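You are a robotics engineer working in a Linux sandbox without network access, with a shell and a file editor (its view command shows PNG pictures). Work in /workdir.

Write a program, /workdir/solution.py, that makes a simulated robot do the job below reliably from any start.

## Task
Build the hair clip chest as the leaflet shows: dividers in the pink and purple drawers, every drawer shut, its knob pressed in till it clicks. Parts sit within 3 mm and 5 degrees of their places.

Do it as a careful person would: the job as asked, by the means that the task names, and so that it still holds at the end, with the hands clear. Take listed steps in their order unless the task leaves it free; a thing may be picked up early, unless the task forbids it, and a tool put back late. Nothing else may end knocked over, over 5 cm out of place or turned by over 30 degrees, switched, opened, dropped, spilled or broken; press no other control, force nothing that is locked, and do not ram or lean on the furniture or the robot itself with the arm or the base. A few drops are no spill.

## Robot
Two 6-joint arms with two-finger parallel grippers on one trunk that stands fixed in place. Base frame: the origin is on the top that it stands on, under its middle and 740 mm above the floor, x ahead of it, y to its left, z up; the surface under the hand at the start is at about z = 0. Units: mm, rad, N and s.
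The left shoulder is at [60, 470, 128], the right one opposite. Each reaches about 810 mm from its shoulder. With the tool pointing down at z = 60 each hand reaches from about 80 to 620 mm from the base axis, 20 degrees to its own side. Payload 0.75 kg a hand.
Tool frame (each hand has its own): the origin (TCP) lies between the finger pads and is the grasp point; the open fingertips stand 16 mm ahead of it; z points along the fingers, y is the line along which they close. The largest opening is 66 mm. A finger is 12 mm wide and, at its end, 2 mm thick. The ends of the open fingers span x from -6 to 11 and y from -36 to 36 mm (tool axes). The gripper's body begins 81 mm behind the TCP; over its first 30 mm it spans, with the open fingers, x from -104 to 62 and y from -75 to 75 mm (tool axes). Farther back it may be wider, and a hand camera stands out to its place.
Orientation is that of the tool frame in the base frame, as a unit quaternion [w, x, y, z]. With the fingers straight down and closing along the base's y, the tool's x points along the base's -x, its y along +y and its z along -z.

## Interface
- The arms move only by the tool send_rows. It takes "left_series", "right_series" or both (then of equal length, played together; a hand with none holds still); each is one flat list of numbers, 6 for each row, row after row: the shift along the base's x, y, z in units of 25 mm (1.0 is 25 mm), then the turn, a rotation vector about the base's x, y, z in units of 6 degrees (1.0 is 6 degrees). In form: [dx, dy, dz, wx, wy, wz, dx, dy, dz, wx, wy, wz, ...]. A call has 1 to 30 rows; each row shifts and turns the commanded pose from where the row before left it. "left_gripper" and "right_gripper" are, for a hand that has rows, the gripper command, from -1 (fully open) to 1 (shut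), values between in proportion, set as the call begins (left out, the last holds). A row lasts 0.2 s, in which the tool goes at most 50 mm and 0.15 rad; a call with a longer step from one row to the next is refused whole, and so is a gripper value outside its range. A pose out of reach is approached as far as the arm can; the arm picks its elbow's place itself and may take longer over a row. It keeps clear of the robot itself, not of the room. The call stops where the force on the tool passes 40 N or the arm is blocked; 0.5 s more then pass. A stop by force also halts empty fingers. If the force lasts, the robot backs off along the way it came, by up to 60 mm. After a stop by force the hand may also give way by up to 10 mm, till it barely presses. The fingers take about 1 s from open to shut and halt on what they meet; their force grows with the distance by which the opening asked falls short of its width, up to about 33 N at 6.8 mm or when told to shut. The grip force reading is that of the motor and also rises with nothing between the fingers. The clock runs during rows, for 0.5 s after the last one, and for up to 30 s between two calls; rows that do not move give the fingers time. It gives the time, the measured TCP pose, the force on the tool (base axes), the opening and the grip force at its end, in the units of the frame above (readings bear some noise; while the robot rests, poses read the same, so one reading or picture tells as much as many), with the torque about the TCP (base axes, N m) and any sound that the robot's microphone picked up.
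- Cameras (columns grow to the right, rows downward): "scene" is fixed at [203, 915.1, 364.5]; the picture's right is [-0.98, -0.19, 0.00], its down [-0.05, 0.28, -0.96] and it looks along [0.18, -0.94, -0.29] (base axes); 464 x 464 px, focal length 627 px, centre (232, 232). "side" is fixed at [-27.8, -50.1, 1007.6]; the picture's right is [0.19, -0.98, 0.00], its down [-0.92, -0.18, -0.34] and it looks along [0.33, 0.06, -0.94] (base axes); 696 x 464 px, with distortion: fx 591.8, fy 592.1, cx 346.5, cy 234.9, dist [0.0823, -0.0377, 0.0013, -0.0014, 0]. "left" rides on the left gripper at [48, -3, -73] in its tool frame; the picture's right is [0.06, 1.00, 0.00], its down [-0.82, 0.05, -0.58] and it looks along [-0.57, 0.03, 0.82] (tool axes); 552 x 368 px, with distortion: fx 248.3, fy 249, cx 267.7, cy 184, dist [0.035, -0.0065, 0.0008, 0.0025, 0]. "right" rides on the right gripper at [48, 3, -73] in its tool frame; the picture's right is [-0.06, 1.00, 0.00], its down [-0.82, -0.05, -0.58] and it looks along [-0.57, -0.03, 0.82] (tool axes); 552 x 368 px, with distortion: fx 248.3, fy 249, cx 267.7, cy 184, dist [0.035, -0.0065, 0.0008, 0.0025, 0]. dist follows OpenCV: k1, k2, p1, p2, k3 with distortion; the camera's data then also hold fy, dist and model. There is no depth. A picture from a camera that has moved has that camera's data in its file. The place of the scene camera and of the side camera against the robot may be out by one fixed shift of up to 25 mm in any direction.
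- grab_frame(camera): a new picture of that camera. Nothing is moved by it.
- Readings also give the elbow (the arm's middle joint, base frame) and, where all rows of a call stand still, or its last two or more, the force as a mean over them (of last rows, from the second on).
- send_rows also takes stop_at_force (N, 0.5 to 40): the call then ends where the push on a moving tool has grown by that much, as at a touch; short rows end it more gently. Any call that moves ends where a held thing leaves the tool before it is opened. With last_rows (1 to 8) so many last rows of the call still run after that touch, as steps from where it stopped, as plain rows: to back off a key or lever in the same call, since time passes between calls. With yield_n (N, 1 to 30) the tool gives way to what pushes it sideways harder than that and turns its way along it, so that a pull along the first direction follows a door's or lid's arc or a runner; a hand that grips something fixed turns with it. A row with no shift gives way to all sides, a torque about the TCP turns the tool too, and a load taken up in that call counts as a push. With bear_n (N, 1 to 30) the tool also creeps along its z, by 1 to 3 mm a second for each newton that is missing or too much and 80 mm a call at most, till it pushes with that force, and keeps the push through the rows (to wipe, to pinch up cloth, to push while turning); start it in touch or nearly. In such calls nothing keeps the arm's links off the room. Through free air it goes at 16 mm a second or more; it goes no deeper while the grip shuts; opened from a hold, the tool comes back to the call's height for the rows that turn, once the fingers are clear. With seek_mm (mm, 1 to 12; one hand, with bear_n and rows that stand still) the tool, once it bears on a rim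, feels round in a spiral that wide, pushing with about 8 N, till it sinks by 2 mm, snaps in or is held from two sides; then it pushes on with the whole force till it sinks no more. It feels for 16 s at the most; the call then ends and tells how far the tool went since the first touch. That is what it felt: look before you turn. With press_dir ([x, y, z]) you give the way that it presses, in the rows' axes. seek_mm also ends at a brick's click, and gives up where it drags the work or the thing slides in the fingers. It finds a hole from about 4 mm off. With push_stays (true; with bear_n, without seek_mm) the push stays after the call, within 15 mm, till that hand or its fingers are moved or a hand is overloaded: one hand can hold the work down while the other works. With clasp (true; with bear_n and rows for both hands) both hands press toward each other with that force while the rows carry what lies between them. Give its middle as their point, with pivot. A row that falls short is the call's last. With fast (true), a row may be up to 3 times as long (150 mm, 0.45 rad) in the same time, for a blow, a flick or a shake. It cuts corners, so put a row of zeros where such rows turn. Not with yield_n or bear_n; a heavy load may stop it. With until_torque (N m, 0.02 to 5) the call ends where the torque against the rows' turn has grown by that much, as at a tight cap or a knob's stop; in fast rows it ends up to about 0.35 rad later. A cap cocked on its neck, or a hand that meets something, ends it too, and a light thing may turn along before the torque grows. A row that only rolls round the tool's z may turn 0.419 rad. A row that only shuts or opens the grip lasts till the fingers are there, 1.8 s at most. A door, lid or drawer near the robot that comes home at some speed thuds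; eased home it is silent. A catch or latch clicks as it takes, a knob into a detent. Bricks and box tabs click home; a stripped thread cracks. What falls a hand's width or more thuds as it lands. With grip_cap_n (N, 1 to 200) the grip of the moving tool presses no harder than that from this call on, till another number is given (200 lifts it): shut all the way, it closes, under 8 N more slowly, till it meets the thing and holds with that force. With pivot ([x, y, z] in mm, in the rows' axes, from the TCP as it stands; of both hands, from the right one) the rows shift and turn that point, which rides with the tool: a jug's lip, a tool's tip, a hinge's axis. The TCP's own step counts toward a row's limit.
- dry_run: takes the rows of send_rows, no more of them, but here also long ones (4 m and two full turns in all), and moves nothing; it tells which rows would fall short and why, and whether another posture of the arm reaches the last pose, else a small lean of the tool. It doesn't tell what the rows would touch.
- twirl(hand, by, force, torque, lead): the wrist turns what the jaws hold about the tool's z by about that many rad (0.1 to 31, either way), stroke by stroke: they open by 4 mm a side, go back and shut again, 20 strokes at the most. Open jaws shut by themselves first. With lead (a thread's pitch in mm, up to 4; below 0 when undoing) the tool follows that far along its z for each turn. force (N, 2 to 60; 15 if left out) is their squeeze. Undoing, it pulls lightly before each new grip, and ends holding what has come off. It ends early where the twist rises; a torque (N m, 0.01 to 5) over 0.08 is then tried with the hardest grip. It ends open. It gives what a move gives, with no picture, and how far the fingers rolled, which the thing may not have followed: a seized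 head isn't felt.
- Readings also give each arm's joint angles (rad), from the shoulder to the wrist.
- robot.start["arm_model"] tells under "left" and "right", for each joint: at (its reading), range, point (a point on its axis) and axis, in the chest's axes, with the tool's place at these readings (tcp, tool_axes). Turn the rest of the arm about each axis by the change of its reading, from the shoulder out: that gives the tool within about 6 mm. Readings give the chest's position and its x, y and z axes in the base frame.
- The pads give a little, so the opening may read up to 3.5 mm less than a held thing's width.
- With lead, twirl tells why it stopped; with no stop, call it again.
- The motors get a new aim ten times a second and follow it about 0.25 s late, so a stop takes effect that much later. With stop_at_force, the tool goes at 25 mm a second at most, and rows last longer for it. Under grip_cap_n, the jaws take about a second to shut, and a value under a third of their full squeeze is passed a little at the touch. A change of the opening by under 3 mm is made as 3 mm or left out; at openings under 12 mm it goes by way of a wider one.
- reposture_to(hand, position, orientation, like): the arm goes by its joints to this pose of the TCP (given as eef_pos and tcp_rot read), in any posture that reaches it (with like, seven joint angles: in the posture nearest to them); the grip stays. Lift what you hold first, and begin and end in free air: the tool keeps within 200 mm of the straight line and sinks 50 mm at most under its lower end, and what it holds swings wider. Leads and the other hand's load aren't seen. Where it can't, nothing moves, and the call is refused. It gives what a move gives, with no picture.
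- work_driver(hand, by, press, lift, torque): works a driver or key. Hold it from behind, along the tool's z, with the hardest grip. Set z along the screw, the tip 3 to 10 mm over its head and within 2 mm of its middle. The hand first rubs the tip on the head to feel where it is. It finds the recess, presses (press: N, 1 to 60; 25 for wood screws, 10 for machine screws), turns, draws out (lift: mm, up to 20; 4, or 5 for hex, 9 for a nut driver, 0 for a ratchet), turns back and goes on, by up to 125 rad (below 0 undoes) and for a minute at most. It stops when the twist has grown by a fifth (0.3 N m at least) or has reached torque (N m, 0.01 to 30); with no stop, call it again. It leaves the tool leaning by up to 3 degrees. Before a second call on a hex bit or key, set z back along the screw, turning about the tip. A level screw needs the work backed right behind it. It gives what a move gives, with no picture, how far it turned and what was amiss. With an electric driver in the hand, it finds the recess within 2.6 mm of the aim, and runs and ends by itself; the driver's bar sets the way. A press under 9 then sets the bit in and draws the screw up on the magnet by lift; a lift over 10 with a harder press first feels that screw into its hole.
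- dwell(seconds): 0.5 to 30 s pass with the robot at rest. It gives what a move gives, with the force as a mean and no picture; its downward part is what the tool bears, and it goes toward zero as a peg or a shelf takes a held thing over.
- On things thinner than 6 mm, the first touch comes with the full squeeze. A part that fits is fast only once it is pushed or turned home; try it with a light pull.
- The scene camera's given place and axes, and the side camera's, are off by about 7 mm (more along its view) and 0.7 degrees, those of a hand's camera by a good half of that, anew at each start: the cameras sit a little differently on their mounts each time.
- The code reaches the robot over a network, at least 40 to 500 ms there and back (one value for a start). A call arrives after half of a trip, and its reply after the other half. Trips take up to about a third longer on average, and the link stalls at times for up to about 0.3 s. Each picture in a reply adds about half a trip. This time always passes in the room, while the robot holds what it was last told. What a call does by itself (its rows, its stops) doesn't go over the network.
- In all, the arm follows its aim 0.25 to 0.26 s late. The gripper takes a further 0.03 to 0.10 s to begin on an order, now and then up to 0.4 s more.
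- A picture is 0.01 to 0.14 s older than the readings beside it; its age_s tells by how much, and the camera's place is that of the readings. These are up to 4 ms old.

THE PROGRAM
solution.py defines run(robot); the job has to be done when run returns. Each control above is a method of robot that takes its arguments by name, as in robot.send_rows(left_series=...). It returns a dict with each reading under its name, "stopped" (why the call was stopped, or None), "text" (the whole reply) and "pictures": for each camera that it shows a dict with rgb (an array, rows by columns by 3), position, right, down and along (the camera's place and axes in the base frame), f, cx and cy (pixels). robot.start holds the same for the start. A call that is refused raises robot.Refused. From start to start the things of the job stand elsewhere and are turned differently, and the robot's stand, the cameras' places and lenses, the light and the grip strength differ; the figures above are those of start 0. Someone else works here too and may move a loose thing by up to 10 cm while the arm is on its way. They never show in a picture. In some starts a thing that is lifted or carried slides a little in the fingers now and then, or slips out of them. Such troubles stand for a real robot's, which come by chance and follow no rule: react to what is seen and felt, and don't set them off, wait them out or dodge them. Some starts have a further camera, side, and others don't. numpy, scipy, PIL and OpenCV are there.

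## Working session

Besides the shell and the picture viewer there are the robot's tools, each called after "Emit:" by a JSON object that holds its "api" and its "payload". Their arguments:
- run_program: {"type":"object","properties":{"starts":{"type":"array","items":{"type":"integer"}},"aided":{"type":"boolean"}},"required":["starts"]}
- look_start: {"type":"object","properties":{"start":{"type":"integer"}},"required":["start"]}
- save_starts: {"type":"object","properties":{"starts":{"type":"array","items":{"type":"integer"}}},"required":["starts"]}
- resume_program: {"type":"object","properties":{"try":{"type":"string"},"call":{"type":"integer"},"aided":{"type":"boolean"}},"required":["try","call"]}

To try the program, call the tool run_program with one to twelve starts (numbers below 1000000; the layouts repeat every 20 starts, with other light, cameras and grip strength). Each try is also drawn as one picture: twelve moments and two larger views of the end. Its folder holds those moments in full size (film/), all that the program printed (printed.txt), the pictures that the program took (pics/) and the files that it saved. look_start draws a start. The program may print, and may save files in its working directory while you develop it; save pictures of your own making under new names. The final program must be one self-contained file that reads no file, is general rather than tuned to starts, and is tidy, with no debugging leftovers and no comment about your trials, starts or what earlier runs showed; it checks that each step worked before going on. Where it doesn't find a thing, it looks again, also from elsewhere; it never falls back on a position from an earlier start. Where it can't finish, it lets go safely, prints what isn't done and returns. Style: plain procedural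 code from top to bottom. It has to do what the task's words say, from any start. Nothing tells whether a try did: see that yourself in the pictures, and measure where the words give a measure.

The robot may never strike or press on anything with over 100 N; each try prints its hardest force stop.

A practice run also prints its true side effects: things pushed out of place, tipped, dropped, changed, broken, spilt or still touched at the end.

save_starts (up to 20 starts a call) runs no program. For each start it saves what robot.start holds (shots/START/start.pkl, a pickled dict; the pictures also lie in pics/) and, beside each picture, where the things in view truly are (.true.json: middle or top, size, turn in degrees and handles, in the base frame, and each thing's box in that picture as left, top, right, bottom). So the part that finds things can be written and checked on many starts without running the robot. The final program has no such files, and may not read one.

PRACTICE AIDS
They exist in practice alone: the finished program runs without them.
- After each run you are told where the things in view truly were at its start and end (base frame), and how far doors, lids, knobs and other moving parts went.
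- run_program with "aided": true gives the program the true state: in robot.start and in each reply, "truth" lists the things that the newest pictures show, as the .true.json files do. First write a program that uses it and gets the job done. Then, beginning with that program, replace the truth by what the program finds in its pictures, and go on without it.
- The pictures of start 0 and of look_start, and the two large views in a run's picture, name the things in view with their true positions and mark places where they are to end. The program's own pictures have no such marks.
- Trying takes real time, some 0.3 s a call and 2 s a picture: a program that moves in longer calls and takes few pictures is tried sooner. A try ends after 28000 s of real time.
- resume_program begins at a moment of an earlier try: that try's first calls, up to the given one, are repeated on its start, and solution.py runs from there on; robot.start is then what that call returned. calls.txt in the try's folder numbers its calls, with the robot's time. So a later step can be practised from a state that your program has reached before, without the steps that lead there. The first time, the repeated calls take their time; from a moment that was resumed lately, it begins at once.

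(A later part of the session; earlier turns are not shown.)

View /workdir/v/a.jpg

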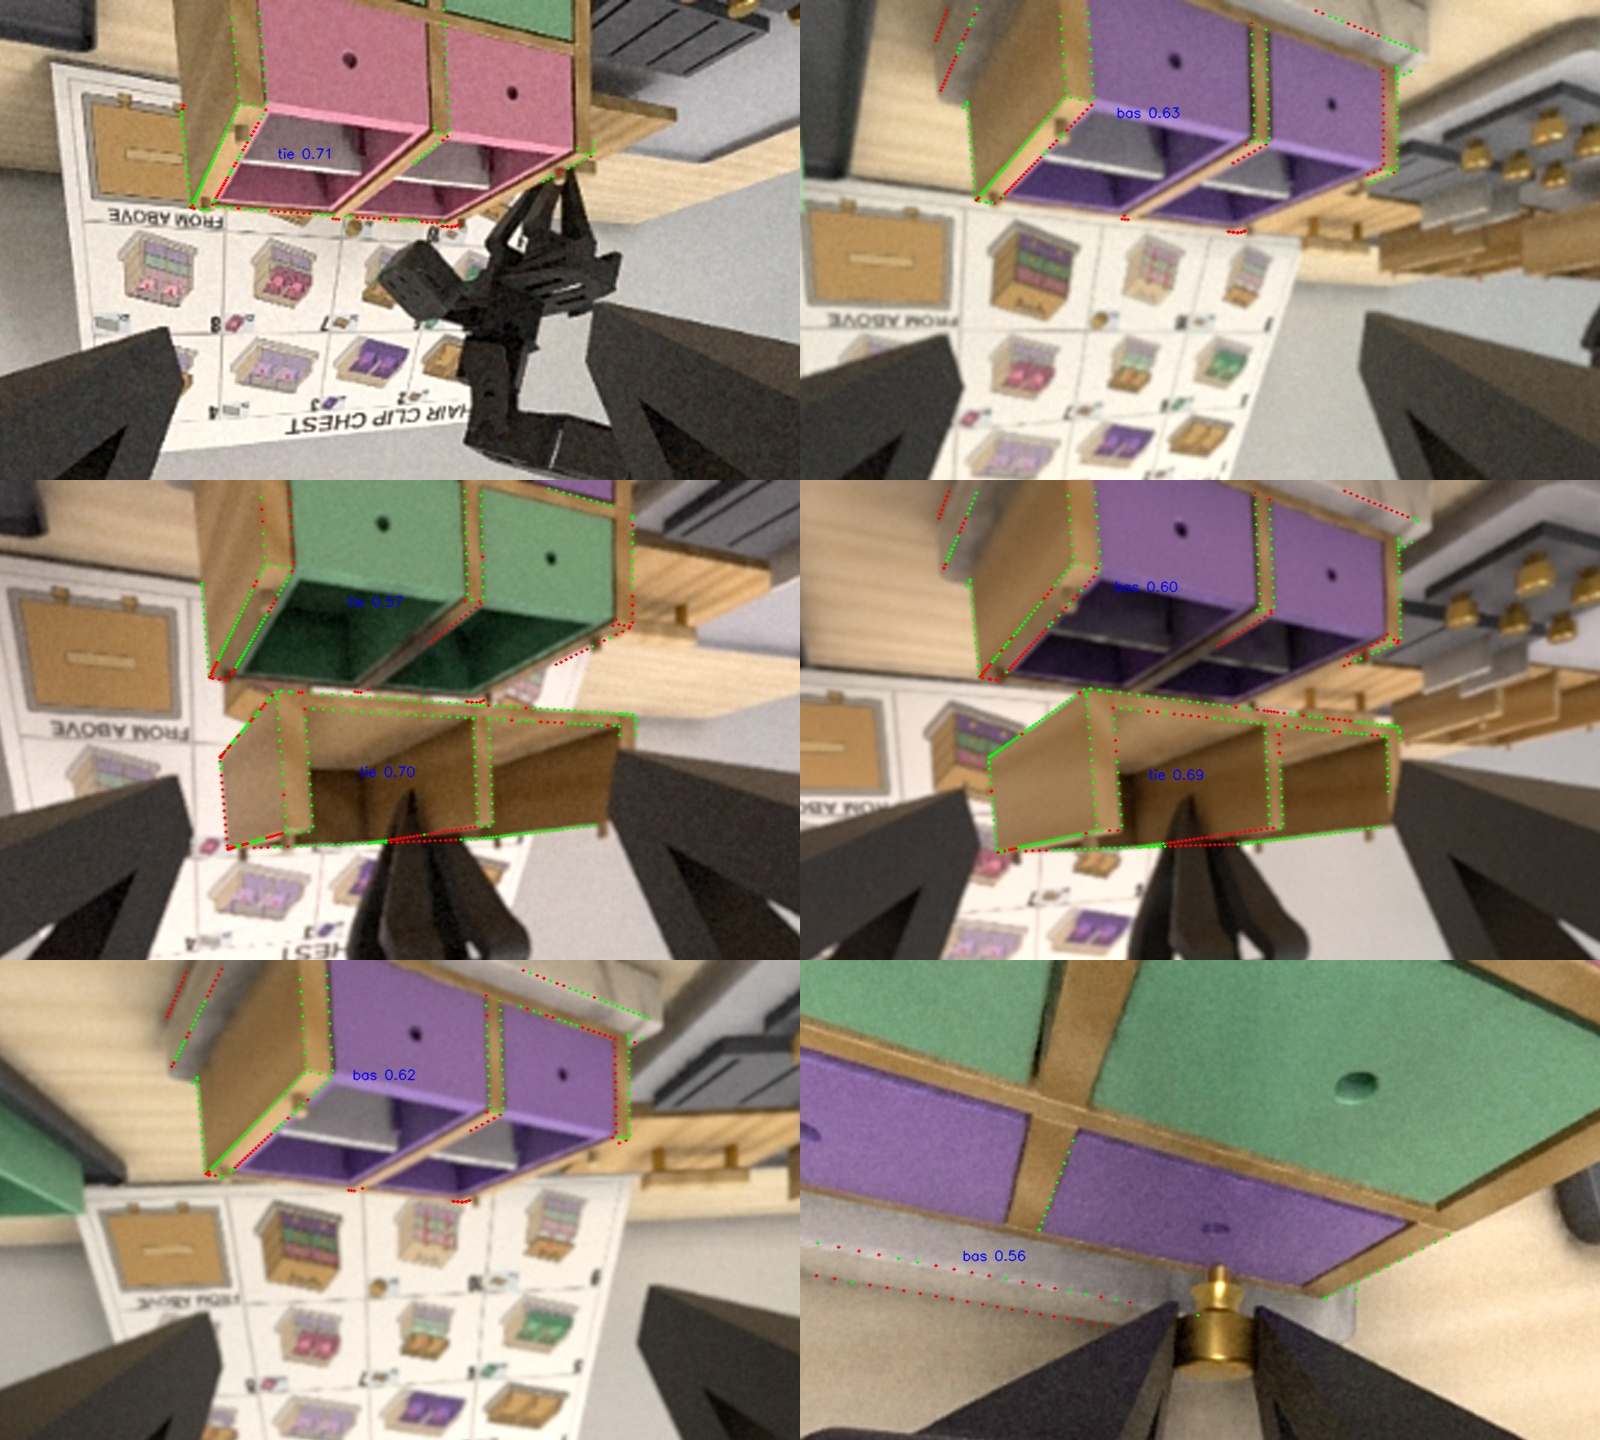

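```bash
cd /workdir && wc -l src/*.py && cat src/a_geo.py src/b_arm.py
```

```text
   83 src/a_geo.py
  267 src/b_arm.py
   96 src/c_model.py
  275 src/d_vis.py
  329 src/e_filter.py
  293 src/f_hands.py
  391 src/g_steps.py
 1734 total
"""Builds the hair clip chest in the order of its leaflet.

Every part has a model of its edges. The hand cameras fit these models, and one Kalman filter
keeps the parts' poses together with the errors of the arms' joints and the cameras' mounts.
Units are mm, rad and N unless a name says degrees; poses are 4 x 4 matrices.
"""
import cv2
import numpy as np
from scipy.spatial.transform import Rotation

X, Y, Z = np.eye(3)
DOWN = np.diag([-1.0, 1.0, -1.0, 1.0])
PAD = np.array([3.0, 0.0, 12.0])


class Trouble(Exception):
    """A step did not work out."""


# ---------------------------------------------------------------- geometry

def pose(position=(0, 0, 0), turn=(0, 0, 0)):
    T = np.eye(4)
    T[:3, :3] = cv2.Rodrigues(np.array(turn, float))[0]
    T[:3, 3] = position
    return T


def shift(x=0.0, y=0.0, z=0.0):
    return pose((x, y, z))


def spin(axis, degrees):
    return pose(turn=axis * np.radians(degrees))


def inverse(T):
    out = np.eye(4)
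    out[:3, :3] = T[:3, :3].T
    out[:3, 3] = -T[:3, :3].T @ T[:3, 3]
    return out


def carry(T, points):
    return np.asarray(points, float) @ T[:3, :3].T + T[:3, 3]


def turn_of(T):
    return Rotation.from_matrix(T[:3, :3]).as_rotvec()


def nudge(T, step):
    """T after a small shift and turn in its own axes."""
    return T @ pose(step[:3], step[3:])


def step_to(A, B):
    """The shift and turn, in A's axes, that take A to B."""
    D = inverse(A) @ B
    return np.r_[D[:3, 3], turn_of(D)]


def adjoint(T):
    A = np.zeros((6, 6))
    A[:3, :3] = A[3:, 3:] = T[:3, :3]
    A[:3, 3:] = np.cross(T[:3, 3], T[:3, :3].T).T
    return A


def heading(T):
    return np.degrees(np.arctan2(T[1, 0], T[0, 0]))


def wrap(degrees):
    return (degrees + 180) % 360 - 180


def unit(v):
    return v / (np.linalg.norm(v, axis=-1, keepdims=True) + 1e-12)


def norm(v):
    return float(np.linalg.norm(v))


# ---------------------------------------------------------------- arms

JOINTS = [0, 1, 3, 4, 5, 6]
STIFFNESS = np.array([230.0, 280.0, 270.0, 48.0, 80.0, 10.0])
LOCAL_ERROR = 0.0013
arms = {}
sounds = []


def chain(hand, q):
    """The tool's pose, and the joints' axes and places, at the joint angles q."""
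    arm = arms[hand]
    T = shift(z=arm["trunk"])
    axes, places = np.zeros((6, 3)), np.zeros((6, 3))
    for j in range(6):
        axes[j] = T[:3, :3] @ arm["axes"][j]
        places[j] = carry(T, arm["places"][j])
        joint = pose(turn=arm["axes"][j] * (q[j] - arm["home"][j]))
        joint[:3, 3] = arm["places"][j] - joint[:3, :3] @ arm["places"][j]
        T = T @ joint
    return T @ arm["tool"], axes, places


def jacobian(hand, q):
    """The tool's pose, and how the joints shift and turn it in its own axes."""
    T, axes, places = chain(hand, q)
    return T, np.r_[(np.cross(axes, T[:3, 3] - places) @ T[:3, :3]).T, (axes @ T[:3, :3]).T]


def weight_torque(hand, q):
    """Roughly what the arm's own weight puts on each joint, in N m."""
    T, axes, p = chain(hand, q)
    masses = [(1, 0.79, (p[1] + 2 * p[2]) / 3), (2, 0.32, (p[2] + p[3]) / 2), (3, 0.41, (p[3] + p[4]) / 2),
              (4, 0.12, (p[4] + p[5]) / 2), (5, 0.7, carry(T, (-10, 0, -110)))]
    torque = np.zeros(6)
    for link, mass, middle in masses:
        torque[:link + 1] += mass * 0.00981 * (np.cross(middle - p, -Z) * axes).sum(1)[:link + 1]
    return torque


def local_share(hand, q):
    """How much of the joint error found at the last look still holds at q."""
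    return 0.93 * np.exp(-norm(q - arms[hand]["looked"]) / 0.6)


def joint_error(hand, q):
    arm = arms[hand]
    return arm["offset"] + arm["flex"] * weight_torque(hand, q) + arm["local"] * local_share(hand, q)


def true_joints(hand):
    return arms[hand]["q"] + joint_error(hand, arms[hand]["q"])


def tool(hand):
    """Where the tool truly is, as far as the filter knows."""
    return chain(hand, true_joints(hand))[0]


def solve(hand, goal, q=None):
    """Joint angles that put the tool at goal (near q if given), or None."""
    if q is None:
        reach = carry(goal, (0, 0, -200)) - arms[hand]["places"][0]
        sign = arms[hand]["axes"][0][2]
        q = np.array([np.arctan2(reach[1], reach[0]) * sign, 0.1, 1.5, 0.0, 1.4, 0.0])
        across = inverse(chain(hand, q)[0]) @ goal
        roll = np.arctan2(across[1, 0] - across[0, 1], across[0, 0] + across[1, 1])
        q[5] = roll * jacobian(hand, q)[1][5, 5]
    q = q.copy()
    for _ in range(40):
        T, J = jacobian(hand, q)
        step = np.linalg.lstsq(J, step_to(T, goal), rcond=1e-7)[0]
        q += step / max(1.0, np.abs(step).max() / 0.3)
        if np.abs(step).max() < 1e-5:
            q[5] = (q[5] + np.pi) % (2 * np.pi) - np.pi
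            return q if norm(step_to(T, goal)) < 0.1 else None
    return None


def read_pose(reply, hand):
    w, x, y, z = reply[hand + "_tcp_rot"]
    return pose(reply[hand + "_eef_pos"], Rotation.from_quat([x, y, z, w]).as_rotvec())


def take_readings(reply):
    """Joins the coarse joint readings and the finer pose reading of each arm."""
    for hand, arm in arms.items():
        q = np.array(reply[hand + "_joint angles"])[JOINTS]
        T, J = jacobian(hand, q)
        weight = 1 / np.array([0.13] * 3 + [0.0008] * 3)
        A = np.r_[J * weight[:, None], np.eye(6) / 0.0006]
        b = np.r_[step_to(T, read_pose(reply, hand)) * weight, np.zeros(6)]
        arm["q"] = q + np.linalg.lstsq(A, b, rcond=None)[0]
        arm["width"] = reply[hand + "_width"]
    sounds.extend(line for line in reply["text"].split("\n") if line.startswith("heard"))


def set_up_arms(start):
    for hand in ("left", "right"):
        model = start["arm_model"][hand]
        tip = pose(model["tcp"], turn_of(np.array(model["tool_axes"]).T))
        arms[hand] = dict(axes=unit(np.array(model["axis"])[JOINTS]), places=np.array(model["point"])[JOINTS],
                          home=np.array(model["at"])[JOINTS], limits=np.array(model["range"])[JOINTS],
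                          tool=tip, trunk=round(start["chest position"][2]), offset=np.zeros(6), flex=np.zeros(6),
                          local=np.zeros(6), looked=np.zeros(6), trim=np.zeros(6), way_out=[], leaning=None)
    take_readings(start)


def friction(hand, q):
    """The middle and the half width of the lead that the command needs to move each joint."""
    load = weight_torque(hand, q)[1]
    middle = np.array([0, -0.002 - 0.003 * load, -0.0055, 0, -0.001, 0]) + arms[hand]["trim"]
    return middle, np.array([0.0025, 0.0085 + 0.0015 * abs(load), 0.0075, 0.0025, 0.004, 0.0025])


def send_rows(robot, hand, series, **options):
    """One call. A stop or a row that falls short leaves the command in doubt, and is trouble."""
    reply = robot.send_rows(**{hand + "_series": series}, **options)
    take_readings(reply)
    if reply["stopped"] or "out of reach" in reply["text"]:
        arms[hand]["command"] = chain(hand, arms[hand]["q"])[0]
        raise Trouble(reply["stopped"] or "the arm fell short")
    return reply


def send(robot, hand, commands):
    """Sends joint commands as rows of tool steps. Returns the last reply."""
    arm = arms[hand]
    rows, last = [], arm["command"]
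    for q in commands:
        T = chain(hand, q)[0]
        row = np.r_[(T[:3, 3] - last[:3, 3]) / 25, np.degrees(turn_of(T @ inverse(last))) / 6]
        pieces = int(max(norm(row[:3]) / 1.9, norm(row[3:]) / 1.35)) + 1
        rows += [row / pieces] * pieces
        last = T
    arm["command"] = last
    for first in range(0, len(rows), 30):
        series = [float(v) for v in np.ravel(rows[first:first + 30])]
        reply = send_rows(robot, hand, series)
    return reply


def drive(robot, hand, path, origin=None):
    """Follows a path of joint readings, leading each joint by its friction, and relaxes at the end.

    In free air, what is missed at the end trims the next command. A path from a given origin may touch things.
    """
    arm = arms[hand]
    commands, last = [], arm["q"] if origin is None else origin
    for q in path:
        middle, half = friction(hand, q)
        sense = np.sign(q - last) * (np.abs(q - last) > 2e-4)
        last = np.where(sense != 0, q, last)
        commands.append(q + middle + sense * half)
    reply = send(robot, hand, commands + [commands[-1]] * 2 + [path[-1] + middle])
    if origin is None:
        arm["trim"] += 0.6 * np.clip(path[-1] - arm["q"], -0.01, 0.01) * (sense != 0)
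    return reply


def inch(robot, hand, miss):
    """Makes up a small miss (tool axes) with waist, elbow and wrist. The command only shifts, which it does exactly."""
    arm = arms[hand]
    q, J = arm["q"], jacobian(hand, arm["q"])[1]
    moved, idle = [0, 2, 4], [1, 3, 5]
    step = np.zeros(6)
    step[moved] = np.linalg.solve(J[:3, moved].T @ J[:3, moved] + 900 * np.eye(3), J[:3, moved].T @ miss)
    sense = np.sign(step) * (np.abs(step) * np.linalg.norm(J[:3], axis=0) > 0.15)
    middle, half = friction(hand, q)
    now = solve(hand, arm["command"], q)
    commands = []
    for lead in (sense * half, sense * half, 0):
        change = q + step + middle + lead - now
        change[idle] = -np.linalg.solve(J[3:, idle].T @ J[3:, idle] + 0.01 * np.eye(3), J[3:, idle].T @ J[3:, moved] @ change[moved])
        commands.append(now + change)
    send(robot, hand, commands)
    arm["trim"] += 0.8 * np.clip(q + step - arm["q"], -0.006, 0.006) * (sense != 0)


def readings_for(hand, q):
    """What the joints read when they truly stand at q."""
    return q - joint_error(hand, q - arms[hand]["offset"])


def line(hand, q, goals, pace):
    """True joint angles along straight lines from q through the goals, at most pace mm apart."""
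    path = []
    for goal in goals:
        T = chain(hand, q)[0]
        turn = step_to(T, goal)[3:]
        count = int(max(norm(goal[:3, 3] - T[:3, 3]), norm(turn) * 250) / pace) + 1
        for f in np.arange(1, count + 1) / count:
            between = T @ pose(turn=turn * f)
            between[:3, 3] += (goal[:3, 3] - T[:3, 3]) * f
            q = solve(hand, between, q)
            if q is None:
                raise Trouble("a pose on the way is out of reach")
            path.append(q)
    return path


def move(robot, hand, *goals, pace=20.0):
    return drive(robot, hand, [readings_for(hand, q) for q in line(hand, true_joints(hand), goals, pace)])


def press(robot, hand, *goals, pace=2.0):
    """Aims at the goals in turn, from the first on. The soft joints give about 1 mm for each N."""
    q = solve(hand, goals[0], true_joints(hand))
    if q is None:
        raise Trouble("a pose is out of reach")
    return drive(robot, hand, [readings_for(hand, p) for p in line(hand, q, goals[1:], pace)], readings_for(hand, q))


def bear(robot, hand, q, start, end):
    """With the tool resting on something at the readings q, changes its push (N, base axes) from start to end."""
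    T, J = jacobian(hand, q)
    middle, half = friction(hand, q)
    forces = np.linspace(start, end, int(norm(end - start) / 2.5) + 2)[1:]
    leads = np.r_[forces, forces[-1:]] @ T[:3, :3] @ J[:3] / 1000 / STIFFNESS
    return send(robot, hand, q + middle + leads + np.clip(leads / 2, -half, half))


def strain(hand, *poses):
    """How near the poses bring the arm to its limits: 0 when at ease, infinite when out of reach."""
    total, limits = 0.0, arms[hand]["limits"]
    for T in poses:
        q = solve(hand, T)
        if q is None:
            return np.inf
        reading, elbow = readings_for(hand, q), chain(hand, q)[2][2]
        room = np.r_[reading - limits[:, 0], limits[:, 1] - reading, reading[2] - 0.45, reading[4] - 0.1, (elbow[1] + 505) / 100]
        if room.min() < 0.08:
            return np.inf
        total += (np.maximum(0, 1 - room / 0.45) ** 2).sum()
    return total


def settle(robot, hand, goal, within=0.5, point=(0, 0, 0)):
    """Brings a point of the tool to where the goal has it."""
    for _ in range(5):
        miss = carry(inverse(tool(hand)) @ goal, point) - point
        log('    settle', miss)
        if norm(miss) < within:
            break
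        if norm(miss) > 2.5 or norm(step_to(tool(hand), goal)[3:]) > 0.012:
            move(robot, hand, goal)
        else:
            inch(robot, hand, miss)


def set_grip(robot, hand, width):
    """Asks for an opening in mm, 0 for the full squeeze, and waits for the fingers."""
    if abs(arms[hand]["width"] - width) > 2:
        rows = 1 + int(abs(arms[hand]["width"] - width) / 16)
        send_rows(robot, hand, [0.0] * 6 * rows, **{hand + "_gripper": 1 - width / 33})


def take_command(robot, hand):
    """Gives the arm its present pose outright, so that its command is known from then on."""
    q = arms[hand]["q"]
    T = chain(hand, q + friction(hand, q)[0])[0]
    x, y, z, w = Rotation.from_matrix(T[:3, :3]).as_quat()
    take_readings(robot.reposture_to(hand=hand, position=T[:3, 3].tolist(), orientation=[w, x, y, z],
                                     like=np.insert(q, 2, 0.0).tolist()))
    arms[hand]["command"] = T
```

```bash
cd /workdir && cat src/c_model.py src/d_vis.py
```

```text
# ---------------------------------------------------------------- the parts' shapes
# A part's origin is the middle of its foot; x runs along its width and its front faces -y.

PLINTH, FLOOR, STOREY = 18.0, 4.3, 39.2
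DRAWERS = ("purple", "green", "pink")
DRAWER_HEIGHT, HOLE_HEIGHT, SLOT_Y = 34.0, 17.0, 3.15


def tier_boxes(z):
    top = z + STOREY
    return [(-68, 68, -50, 50, z, z + FLOOR), (-68, -60, -50, 50, z, top), (60, 68, -50, 50, z, top),
            (-68, 68, 44.8, 50, z, top), (-3, 3, -50, 50, z, top)]


DRAWER_BOXES = [(-28, 28, -47, 47, 0, 3), (-28, -25, -47, 47, 0, DRAWER_HEIGHT), (25, 28, -47, 47, 0, DRAWER_HEIGHT),
                (-28, 28, 44, 47, 0, DRAWER_HEIGHT), (-28, 28, -47, -41, 0, DRAWER_HEIGHT)]
KNOB_PROFILE = [(0.7, 0), (0.7, 1.3), (1.4, 2.05), (5.6, 2.05), (5.6, 4.8), (6.3, 4.8), (10.5, 3.3), (11.2, 3.3), (11.2, 6.7),
                (12, 7.5), (19.2, 7.5), (20.2, 6.7), (20.2, 0)]
BOXES = dict(base=tier_boxes(PLINTH) + [(-78, 78, -59, 59, 0, PLINTH)], tier=tier_boxes(0),
             top=[(-68, 68, -50, 50, 0, 10), (-33, 33, -6, 6, 26, 36)], divider=[(-24.5, 24.5, -1.5, 1.5, 0, 28)],
             purple=DRAWER_BOXES, green=DRAWER_BOXES, pink=DRAWER_BOXES, rack=[(-40, 40, -40, 40, -5, 7)],
             knob=[(-a, a, -b, b, 12, 19) for a, b in ((7.1, 2.4), (5.3, 5.3), (2.4, 7.1))]
             + [(-3.1, 3.1, -3.1, 3.1, 6, 6.5), (-2.5, 2.5, -2.5, 2.5, 6, 20), (-1, 1, -1, 1, 0, 6)])
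COLOUR = dict(base="wood", tier="wood", top="wood", divider="white", purple="purple", green="green", pink="pink",
              knob="brass", rack=None)
COUNTS = dict(base=1, tier=2, top=1, purple=2, green=2, pink=2, divider=4, knob=6)
# How each kind may rest: on the table, on a tray, in a rack, or lying.
RESTS = dict(base=[shift()], tier=[shift(z=4)], top=[shift(z=4)], purple=[shift(z=4)], green=[shift(z=4)], pink=[shift(z=4)],
             divider=[shift(z=5)], knob=[shift(z=6), shift(z=11) @ spin(Y, -90)])
shapes = {}


def inside(boxes, points):
    return ((points[:, None] > boxes[:, 0::2]) & (points[:, None] < boxes[:, 1::2])).all(2).any(1)


def hidden(boxes, eye, points):
    """Which points a box hides from the eye."""
    d = points - eye + 1e-9
    low, high = (boxes[:, 0::2] + 0.15 - eye) / d[:, None], (boxes[:, 1::2] - 0.15 - eye) / d[:, None]
    enter, leave = np.minimum(low, high).max(2), np.maximum(low, high).min(2)
    return ((enter < leave) & (enter < 1) & (leave > 0)).any(1)


def box_edges(boxes, spacing):
    """Samples of the outer edges: point, the normals of the two faces, the length that each stands for."""
    rows = []
    for box in boxes:
        for a in range(3):
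            b, c = (a + 1) % 3, (a + 2) % 3
            length = box[2 * a + 1] - box[2 * a]
            count = max(1, int(round(length / spacing)))
            for i, j in ((0, 0), (0, 1), (1, 0), (1, 1)):
                for k in range(count):
                    point = np.zeros(3)
                    point[[a, b, c]] = box[2 * a] + (k + 0.5) * length / count, box[2 * b + i], box[2 * c + j]
                    rows.append(np.r_[point, np.eye(3)[b] * (2 * i - 1), np.eye(3)[c] * (2 * j - 1), length / count])
    E = np.array(rows)
    p, m, n = E[:, :3], 0.2 * E[:, 3:6], 0.2 * E[:, 6:9]
    return np.unique(E[~(inside(boxes, p + m - n) | inside(boxes, p - m + n) | inside(boxes, p + m + n))].round(4), axis=0)


def round_edges(profile):
    """The like for a turned part: its rims, and the lines between narrow facets along it."""
    rows = []
    profile = np.array(profile, float)
    runs = unit(np.diff(profile, axis=0))
    for angle in np.arange(36) * 10.0:
        here, before, after = (spin(Z, angle + d)[:3, :3] for d in (0, -5, 5))
        normals = [np.array([dz, 0, -dr]) for dz, dr in runs]
        for k, ((z0, r0), (z1, r1)) in enumerate(zip(profile[:-1], profile[1:])):
            if k and runs[k - 1, 0] * runs[k, 1] < runs[k - 1, 1] * runs[k, 0] and (r0 > 4 or angle % 30 == 0):
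                rows.append(np.r_[here @ (r0, 0, z0), here @ normals[k - 1], here @ normals[k], r0 / (5.7 if r0 > 4 else 1.9)])
            for f in (np.arange(int(z1 - z0)) + 0.5) / max(int(z1 - z0), 1):
                rows.append(np.r_[here @ (r0 + f * (r1 - r0), 0, z0 + f * (z1 - z0)), before @ normals[k], after @ normals[k], 1])
    return np.array(rows)


def shape(kind):
    """A kind's boxes, edge samples (with a number for the line that each lies on) and bounds."""
    if kind not in shapes:
        boxes = np.array(BOXES[kind], float)
        E = round_edges(KNOB_PROFILE) if kind == "knob" else box_edges(boxes, 1.5 if kind == "divider" else 3.0)
        if kind == "base":
            E = E[(np.abs(E[:, 0]) < 69) | (np.abs(E[:, 1]) < 50.5)]
        if kind == "top":
            E = E[E[:, 2] < 11]
        if kind in DRAWERS:
            ring = [np.array([np.cos(a), 0, np.sin(a)]) for a in np.arange(12) * np.pi / 6]
            E = np.r_[E, [np.r_[2.6 * r + (0, -47, HOLE_HEIGHT), -Y, -r, 1.5] for r in ring]]
        lines = np.c_[E[:, 3:9].round(), (E[:, :3] * E[:, 3:6]).sum(1).round(), (E[:, :3] * E[:, 6:9]).sum(1).round()]
        E = np.c_[E, np.unique(lines + 0.0, axis=0, return_inverse=True)[1].ravel()]
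        shapes[kind] = dict(boxes=boxes, edges=E, low=boxes[:, 0::2].min(0), high=boxes[:, 1::2].max(0))
    return shapes[kind]


# ---------------------------------------------------------------- pictures

# The finger's outline in tool axes, with y counted outward from the middle of its pad.
FINGER_LINES = np.array([[(13.35, 14.8, -13.9), (7.57, 2.83, 14.3)], [(8.48, 0.14, 16.0), (-2.0, -0.16, 15.4)],
                         [(-2.9, 0.11, 14.6), (-21.26, 5.19, -36.1)]])
FINGER_HULLS = [[(8.5, 0, 16), (7.6, 2.8, 16), (-2.4, 0, 16), (19.7, 28, -45), (-30, 7.5, -60), (-30, 40, -60)],
                [(25.2, 5, -45), (25.2, 70, -45), (-30, 7.5, -60), (-30, 70, -60)]]
TABLE_CHROMA = np.array([0.32, 0.03])
LINE_ERROR = 0.1


def project(view, points):
    """Pixels of points given in the camera's axes."""
    z = np.maximum(points[..., 2], 1.0)
    x, y = points[..., 0] / z, points[..., 1] / z
    k1, k2, p1, p2, k3 = view["dist"]
    r = np.minimum(x * x + y * y, 3.0)
    g = 1 + r * (k1 + r * (k2 + r * k3))
    return np.stack([view["f"] * (x * g + 2 * p1 * x * y + p2 * (r + 2 * x * x)) + view["cx"] - 0.5,
                     view["fy"] * (y * g + p1 * (r + 2 * y * y) + 2 * p2 * x * y) + view["cy"] - 0.5], -1)


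def rays(view, pixels):
    K = np.array([[view["f"], 0, view["cx"] - 0.5], [0, view["fy"], view["cy"] - 0.5], [0, 0, 1]])
    flat = cv2.undistortPoints(np.array(pixels, float).reshape(-1, 1, 2), K, np.array(view["dist"], float)).reshape(-1, 2)
    return np.c_[flat, np.ones(len(flat))]


def pixel_jacobian(view, T, points):
    """Pixels of a part's points, and how they move with small steps of the part."""
    pixels = project(view, carry(T, points))
    steps = np.diag([1e-2] * 3 + [1e-4] * 3)
    return pixels, np.stack([(project(view, carry(nudge(T, s), points)) - pixels) / s.sum() for s in steps], -1)


def sample(image, pixels, how=cv2.INTER_LINEAR):
    grid = pixels.reshape(len(pixels), -1, 2).astype(np.float32)
    return cv2.remap(image, grid, None, how, borderMode=cv2.BORDER_REPLICATE).reshape(pixels.shape[:-1] + image.shape[2:])


def blur(image, sigma):
    return cv2.GaussianBlur(image.astype(np.float32), (0, 0), sigma)


def chroma(rgb):
    L = np.log(blur(rgb, 1.0) + 6)
    return np.dstack([L[..., 0] - L[..., 2], L[..., 1] - (L[..., 0] + L[..., 2]) / 2])


def balance_colours(hand, view):
    """Takes the table, the commonest bright and mildly warm colour, as the camera's reference."""
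    c, light = chroma(view["rgb"]), blur(view["rgb"].mean(2), 1.0)
    table = (light > 0.6 * np.percentile(light, 90)) & (np.abs(c - TABLE_CHROMA) < (0.18, 0.1)).all(2)
    arms[hand]["cast"] = np.median(c[table], axis=0) - TABLE_CHROMA
    arms[hand]["light"] = float(np.median(light[table]))


def colour_mask(view, colour):
    """How much each pixel looks like the colour, from 0 to 1."""
    if colour not in view:
        u, v = np.moveaxis(view["chroma"], 2, 0)
        light = blur(view["rgb"].mean(2), 0.7) / arms[view["hand"]]["light"]
        ridge = cv2.morphologyEx(light, cv2.MORPH_TOPHAT, np.ones((11, 11), np.uint8))
        margins = dict(ridge=[(0.3 - np.abs(u - 0.03)) / 0.06, (0.12 - np.abs(v)) / 0.05, (light - 0.72) / 0.15, (ridge - 0.25) / 0.15],
                       wood=[(u - 0.5) / 0.12, (v + 0.08) / 0.05, (0.2 * u + 0.05 - v) / 0.05],
                       brass=[(u - 0.62) / 0.12, (v - 0.2 * u + 0.02) / 0.03],
                       purple=[(-0.16 - v) / 0.08, (0.06 - u) / 0.1], pink=[(-0.13 - v) / 0.08, (u - 0.12) / 0.1],
                       green=[(v - 0.16) / 0.08, (0.25 - u) / 0.1],
                       white=[(0.2 - np.abs(u - 0.03)) / 0.06, (0.1 - np.abs(v)) / 0.05, (light - 0.66) / 0.12])[colour]
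        view[colour] = (np.clip(0.5 + np.min(margins, axis=0), 0, 1) * view["free"]).astype(np.float32)
    return view[colour]


def finger_points(points, width):
    """Points of one finger's outline for both fingers, in tool axes."""
    one = np.array(points, float) + (0, width / 2, 0)
    return one * (1, -1, 1), one


def make_view(hand, picture):
    arm = arms[hand]
    view = dict(picture, hand=hand, fy=picture.get("fy", picture["f"]), dist=picture.get("dist", [0.0] * 5))
    view["smooth"] = blur(view["rgb"], 0.7) * (110 / arm["light"])
    view["chroma"] = chroma(view["rgb"]) - arm["cast"]
    covered = np.zeros(view["rgb"].shape[:2], np.uint8)
    for hull in FINGER_HULLS:
        for points in finger_points(hull, arm["width"]):
            pixels = project(view, carry(inverse(arm["mount"]), points))
            cv2.fillConvexPoly(covered, cv2.convexHull(pixels.round().astype(np.int32)), 1)
    view["free"] = cv2.dilate(covered, np.ones((7, 7), np.uint8)) == 0
    return view


def in_view(view, points):
    """Which points (camera's axes) show in the picture, clear of the fingers."""
    pixels = project(view, points)
    height, width = view["free"].shape
    good = (points[..., 2] > 15) & (pixels > 3).all(-1) & (pixels < (width - 4, height - 4)).all(-1)
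    at = np.where(good[..., None], pixels, 0).astype(int)
    return good & view["free"][at[..., 1], at[..., 0]]


def edge_offsets(image, pixels, normals, reach):
    """Along each normal: the offsets tried, where the change peaks (finely), and the change there."""
    offsets = np.arange(-reach - 1, reach + 1.01, 0.5)
    line = pixels[:, None] + normals[:, None] * offsets[:, None]
    side = normals[:, None, ::-1] * (1, -1)
    profile = sum(sample(image, line + side * s, cv2.INTER_CUBIC) for s in (-1.2, 0, 1.2)) / 3
    change = np.linalg.norm(profile[:, 2:] - profile[:, :-2], axis=2)
    before, here, after = change[:, :-2], change[:, 1:-1], change[:, 2:]
    peaks = (here >= after) & (here > before)
    fine = offsets[2:-2] + 0.25 * peaks * (before - after) / np.minimum(before - 2 * here + after, -1e-6)
    return fine, here * peaks


def find_mount(hand, picture, reply):
    """Where the camera sits on the hand, from the outline of the open fingers. Returns its covariance."""
    arm = arms[hand]
    axes = np.array([picture["right"], picture["down"], picture["along"]]).T
    nominal = inverse(read_pose(reply, hand)) @ pose(picture["position"], turn_of(axes))
    arm["mount"] = nominal
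    view = make_view(hand, picture)
    along = np.concatenate([[a + (b - a) * f for f in np.linspace(*span)]
                            for (a, b), span in zip(FINGER_LINES, ((0.03, 0.97, 20), (0.2, 0.8, 6), (0.03, 0.97, 20)))])
    ahead = along + 0.3 * np.repeat(unit(FINGER_LINES[:, 1] - FINGER_LINES[:, 0]), (20, 6, 20), axis=0)
    points, further = np.vstack(finger_points(along, arm["width"])), np.vstack(finger_points(ahead, arm["width"]))
    seen = carry(inverse(nominal), points)
    tangents = unit(project(view, carry(inverse(nominal), further)) - project(view, seen))
    outward = tangents[:, ::-1] * (-1, 1) * np.sign(points[:, 1:2])
    light = np.log(blur(view["rgb"].max(2), 2.0) + 30)
    grid = np.stack(np.meshgrid(np.arange(-9, 10), np.arange(-9, 10), np.arange(-18, 19, 1.5)), -1).reshape(-1, 3)
    pixels = project(view, seen - grid[:, None])
    contrast = np.minimum(sample(light, pixels + 3 * outward) - sample(light, pixels - 3 * outward), 0.5).mean(1)
    mount = nudge(nominal, np.r_[grid[contrast.argmax()], 0, 0, 0])
    prior = np.diag(1 / np.array([5, 5, 7, 0.006, 0.006, 0.006]) ** 2)
    for reach in (5, 4, 3, 2, 2, 2):
        pixels, J = pixel_jacobian(view, np.eye(4), carry(inverse(mount), points))
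        fine, change = edge_offsets(view["smooth"], pixels, outward, reach)
        dark = 1 / (sample(light, pixels[:, None] + outward[:, None] * (fine[..., None] - 2.5)) - 2.5) ** 4
        best = (change * dark).argmax(1)[:, None]
        miss, strength = np.take_along_axis(fine, best, 1)[:, 0], np.take_along_axis(change, best, 1)[:, 0]
        A = -np.einsum("ni,nij->nj", outward, J)
        weight = np.minimum(strength / 20, 1) / (1 + (miss / (0.25 * reach)) ** 2)
        information = A.T @ (A * weight[:, None]) + prior
        mount = nudge(mount, np.linalg.solve(information, A.T @ (weight * miss) + prior @ step_to(mount, nominal)))
    arm["mount"] = mount
    return np.linalg.inv(information) + np.diag([0.3, 0.3, 0.6, 0.001, 0.001, 0.001]) ** 2


# ---------------------------------------------------------------- fitting a part to a picture

def skims_knob(eye, E):
    """Which edge samples of a knob lie on its silhouette: a ray just outside them misses the knob."""
    ray, normal = unit(E[:, :3] - eye), E[:, 3:6] + E[:, 6:9]
    outside = E[:, :3] + 0.3 * unit(normal - ray * (normal * ray).sum(1, keepdims=True))
    along = outside[:, None] + ray[:, None] * np.arange(-22, 22, 0.5)[:, None]
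    return (np.hypot(along[..., 0], along[..., 1]) > np.interp(along[..., 2], *np.transpose(KNOB_PROFILE))).all(1)


def outline(view, kind, T, blockers):
    """The edge samples that show of a part at T in the camera's axes; blockers are other parts there.

    A wooden edge counts only where a strip of its face, two pixels wide, shows with it.
    """
    eye, E, wooden = inverse(T)[:3, 3], shape(kind)["edges"], COLOUR[kind] == "wood"
    facing = np.stack([(unit(eye - E[:, :3]) * E[:, k:k + 3]).sum(1) for k in (3, 6)], 1)
    first = facing[:, :1] > facing[:, 1:]
    face, onto_face = np.where(first, E[:, 3:6], E[:, 6:9]), -np.where(first, E[:, 6:9], E[:, 3:6])
    strip = E[:, :3] + onto_face * (2 * np.linalg.norm(eye - E[:, :3], axis=1) / view["f"] / facing.max(1).clip(0.05))[:, None]
    keep = facing.prod(1) < 0 if kind == "knob" else facing.max(1) > 0.05
    keep &= in_view(view, carry(T, E[:, :3]))
    keep[keep] = skims_knob(eye, E[keep]) if kind == "knob" else ~hidden(shape(kind)["boxes"], eye, E[keep, :3])
    if wooden:
        keep &= inside(shape(kind)["boxes"], strip - 0.3 * face)
    for other, place in blockers:
        into, boxes = inverse(place) @ T, shape(other)["boxes"]
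        p, m, n = E[keep, :3], E[keep, 3:6], E[keep, 6:9]
        gone = hidden(boxes, inverse(place)[:3, 3], carry(into, p))
        if wooden:
            gone |= hidden(boxes, inverse(place)[:3, 3], carry(into, strip[keep]))
        if COLOUR[other] == COLOUR[kind]:
            gone |= inside(boxes, carry(into, p + 1.6 * m - n)) | inside(boxes, carry(into, p + 1.6 * n - m))
        elif kind in DRAWERS:
            gone |= inside(boxes, carry(into, p + (0, 1.5, 4)))
        elif wooden and other in DRAWERS:
            gone |= inside(boxes, carry(into, p + (0, 3, 2))) & (np.maximum(m, n)[:, 2] > 0.5)
        keep[keep] = ~gone
    E, facing, onto_face = E[keep], facing[keep], onto_face[keep]
    pixels, J = pixel_jacobian(view, T, E[:, :3])
    tangents = project(view, carry(T, E[:, :3] + 0.1 * unit(np.cross(E[:, 3:6], E[:, 6:9])))) - pixels
    normals = unit(tangents[:, ::-1] * (-1, 1))
    normals *= np.where((np.einsum("nij,nj->ni", J[..., :3], onto_face) * normals).sum(1) > 0, -1, 1)[:, None]
    return dict(points=E[:, :3], pixels=pixels, normals=normals, J=J, rim=facing.min(1) < 0, line=E[:, 10].astype(int),
                size=np.minimum(np.linalg.norm(tangents, axis=1) * 10 * E[:, 9] / 6, 1),
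                tinted=(E[:, 2] > PLINTH + 0.1) | (kind != "base"))


def edge_maps(view, sigma):
    """For each of eight directions, how near each pixel is to an edge across that direction."""
    if "edges" not in view:
        gx, gy = cv2.Sobel(view["smooth"], -1, 1, 0) / 8, cv2.Sobel(view["smooth"], -1, 0, 1) / 8
        xx, xy, yy = (gx * gx).sum(2), (gx * gy).sum(2), (gy * gy).sum(2)
        across = [np.sqrt(np.abs(xx * c * c + 2 * xy * c * s + yy * s * s))
                  for c, s in ((np.cos(a), np.sin(a)) for a in np.arange(8) * np.pi / 8)]
        view["edges"] = [np.where(view["free"], np.clip((across[k] - 1.3 * across[(k + 4) % 8] - 0.6) / 4, 0, 1), 0.15)
                         for k in range(8)]
    if ("edges", sigma) not in view:
        view["edges", sigma] = np.vstack([blur(image, sigma) for image in view["edges"]])
    return view["edges", sigma]


def search(view, kind, T, spread, blockers):
    """Narrows a wide guess (T, with covariance spread) down by rounds of random tries."""
    rng = np.random.default_rng(0)
    height, width = view["free"].shape
    tint = np.where(view["free"], colour_mask(view, COLOUR[kind]), 0.5)
    for _ in range(9):
        edge = outline(view, kind, T, blockers)
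        if len(edge["points"]) < 12:
            break
        pick = rng.permutation(len(edge["points"]))[:140]
        pixels, normals, J, rim, tinted = (edge[key][pick] for key in ("pixels", "normals", "J", "rim", "tinted"))
        scatter = np.sqrt(np.einsum("nij,jk,nik->", J, spread, J) / len(J) / 2)
        if scatter < 0.8:
            break
        sigma = 1.0 if scatter < 3 else 2.0 if scatter < 8 else 4.0
        tries = rng.standard_normal((1500, 6)) @ np.linalg.cholesky(spread).T
        at = np.clip(pixels + np.einsum("nij,kj->kni", J, tries), 0, (width - 1, height - 1))
        layer = np.round(np.arctan2(normals[:, 1], normals[:, 0]) / np.pi * 8) % 8 * height
        score = sample(edge_maps(view, sigma), at + np.c_[0 * layer, layer]).mean(1) * (1 + sigma / 2)
        soft = blur(tint, sigma)
        score += (sample(soft, at - normals * sigma) * tinted).mean(1)
        score -= (sample(soft, at + normals * (1 + 1.5 * sigma)) * rim * tinted).mean(1) * 0.7
        best = tries[np.argsort(-score)[:25]]
        T, spread = nudge(T, best[:8].mean(0)), np.cov(best.T) + 0.1 * spread
    return T


def refine(view, kind, T, guess, spread, blockers):
    """Draws the part's edges onto those of the picture. Returns the fit, or None if too little shows."""
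    tint, prior = colour_mask(view, COLOUR[kind]), np.linalg.inv(spread)
    image, inset = (60 * np.minimum(view["chroma"][..., :1], 0.85), 3) if kind == "knob" else (view["smooth"], 1.5)
    for reach in (3, 2.5, 2, 1.5, 1.5):
        edge = outline(view, kind, T, blockers)
        pixels, normals = edge["pixels"], edge["normals"]
        if len(pixels) < 12:
            return None
        fine, change = edge_offsets(image, pixels, normals, reach)
        coloured = sample(tint, pixels[:, None] + normals[:, None] * (fine[..., None] - inset))
        coloured = np.where(edge["tinted"][:, None] & (kind != "divider"), np.minimum(1.0, 0.1 + 2 * coloured), 1.0)
        if kind == "knob":
            coloured *= 1 - sample(tint, pixels[:, None] + normals[:, None] * (fine[..., None] + 2.5))
        merit = np.clip(change / 8 - 0.2, 0, 1) * coloured
        best = (merit * np.exp(-0.5 * (fine / (0.7 * reach)) ** 2)).argmax(1)[:, None]
        miss, merit = np.take_along_axis(fine, best, 1)[:, 0], np.take_along_axis(merit, best, 1)[:, 0]
        A, step = np.einsum("ni,nij->nj", normals, edge["J"]), np.zeros(6)
        if kind == "knob":
            # Brass glints, so its colour gives the edge, and that lies a little off all round.
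            share = 0.85 * merit / (merit.sum() + 1e-6)
            A, miss = 0.6 * (A - share @ A), 0.6 * (miss - share @ miss)
        for _ in range(4):
            weight = merit * edge["size"] / (1 + ((miss - A @ step) / (0.25 * reach)) ** 2) / np.where(edge["tinted"], 0.35, 1.5) ** 2
            step = np.linalg.solve(A.T @ (A * weight[:, None]) + prior, A.T @ (weight * miss) + prior @ step_to(T, guess))
        T, miss = nudge(T, step), miss - A @ step
    matched = np.minimum(4 * merit, 1) * np.exp(-0.5 * (miss / 0.6) ** 2) * edge["size"]
    weight /= 1 + np.bincount(edge["line"], weight)[edge["line"]] * (A[:, :3] ** 2).sum(1) * LINE_ERROR ** 2
    U, strength, V = np.linalg.svd(A * np.sqrt(weight)[:, None], full_matrices=False)
    return dict(kind=kind, pose=T, rows=strength[:, None] * V, miss=U.T @ (np.sqrt(weight) * miss), support=matched.sum(),
                quality=matched.sum() / edge["size"].sum(), pixels=pixels, matched=matched / edge["size"])


def fit_part(view, kind, guess, spread, blockers):
    return refine(view, kind, search(view, kind, guess, spread, blockers), guess, spread, blockers)
```

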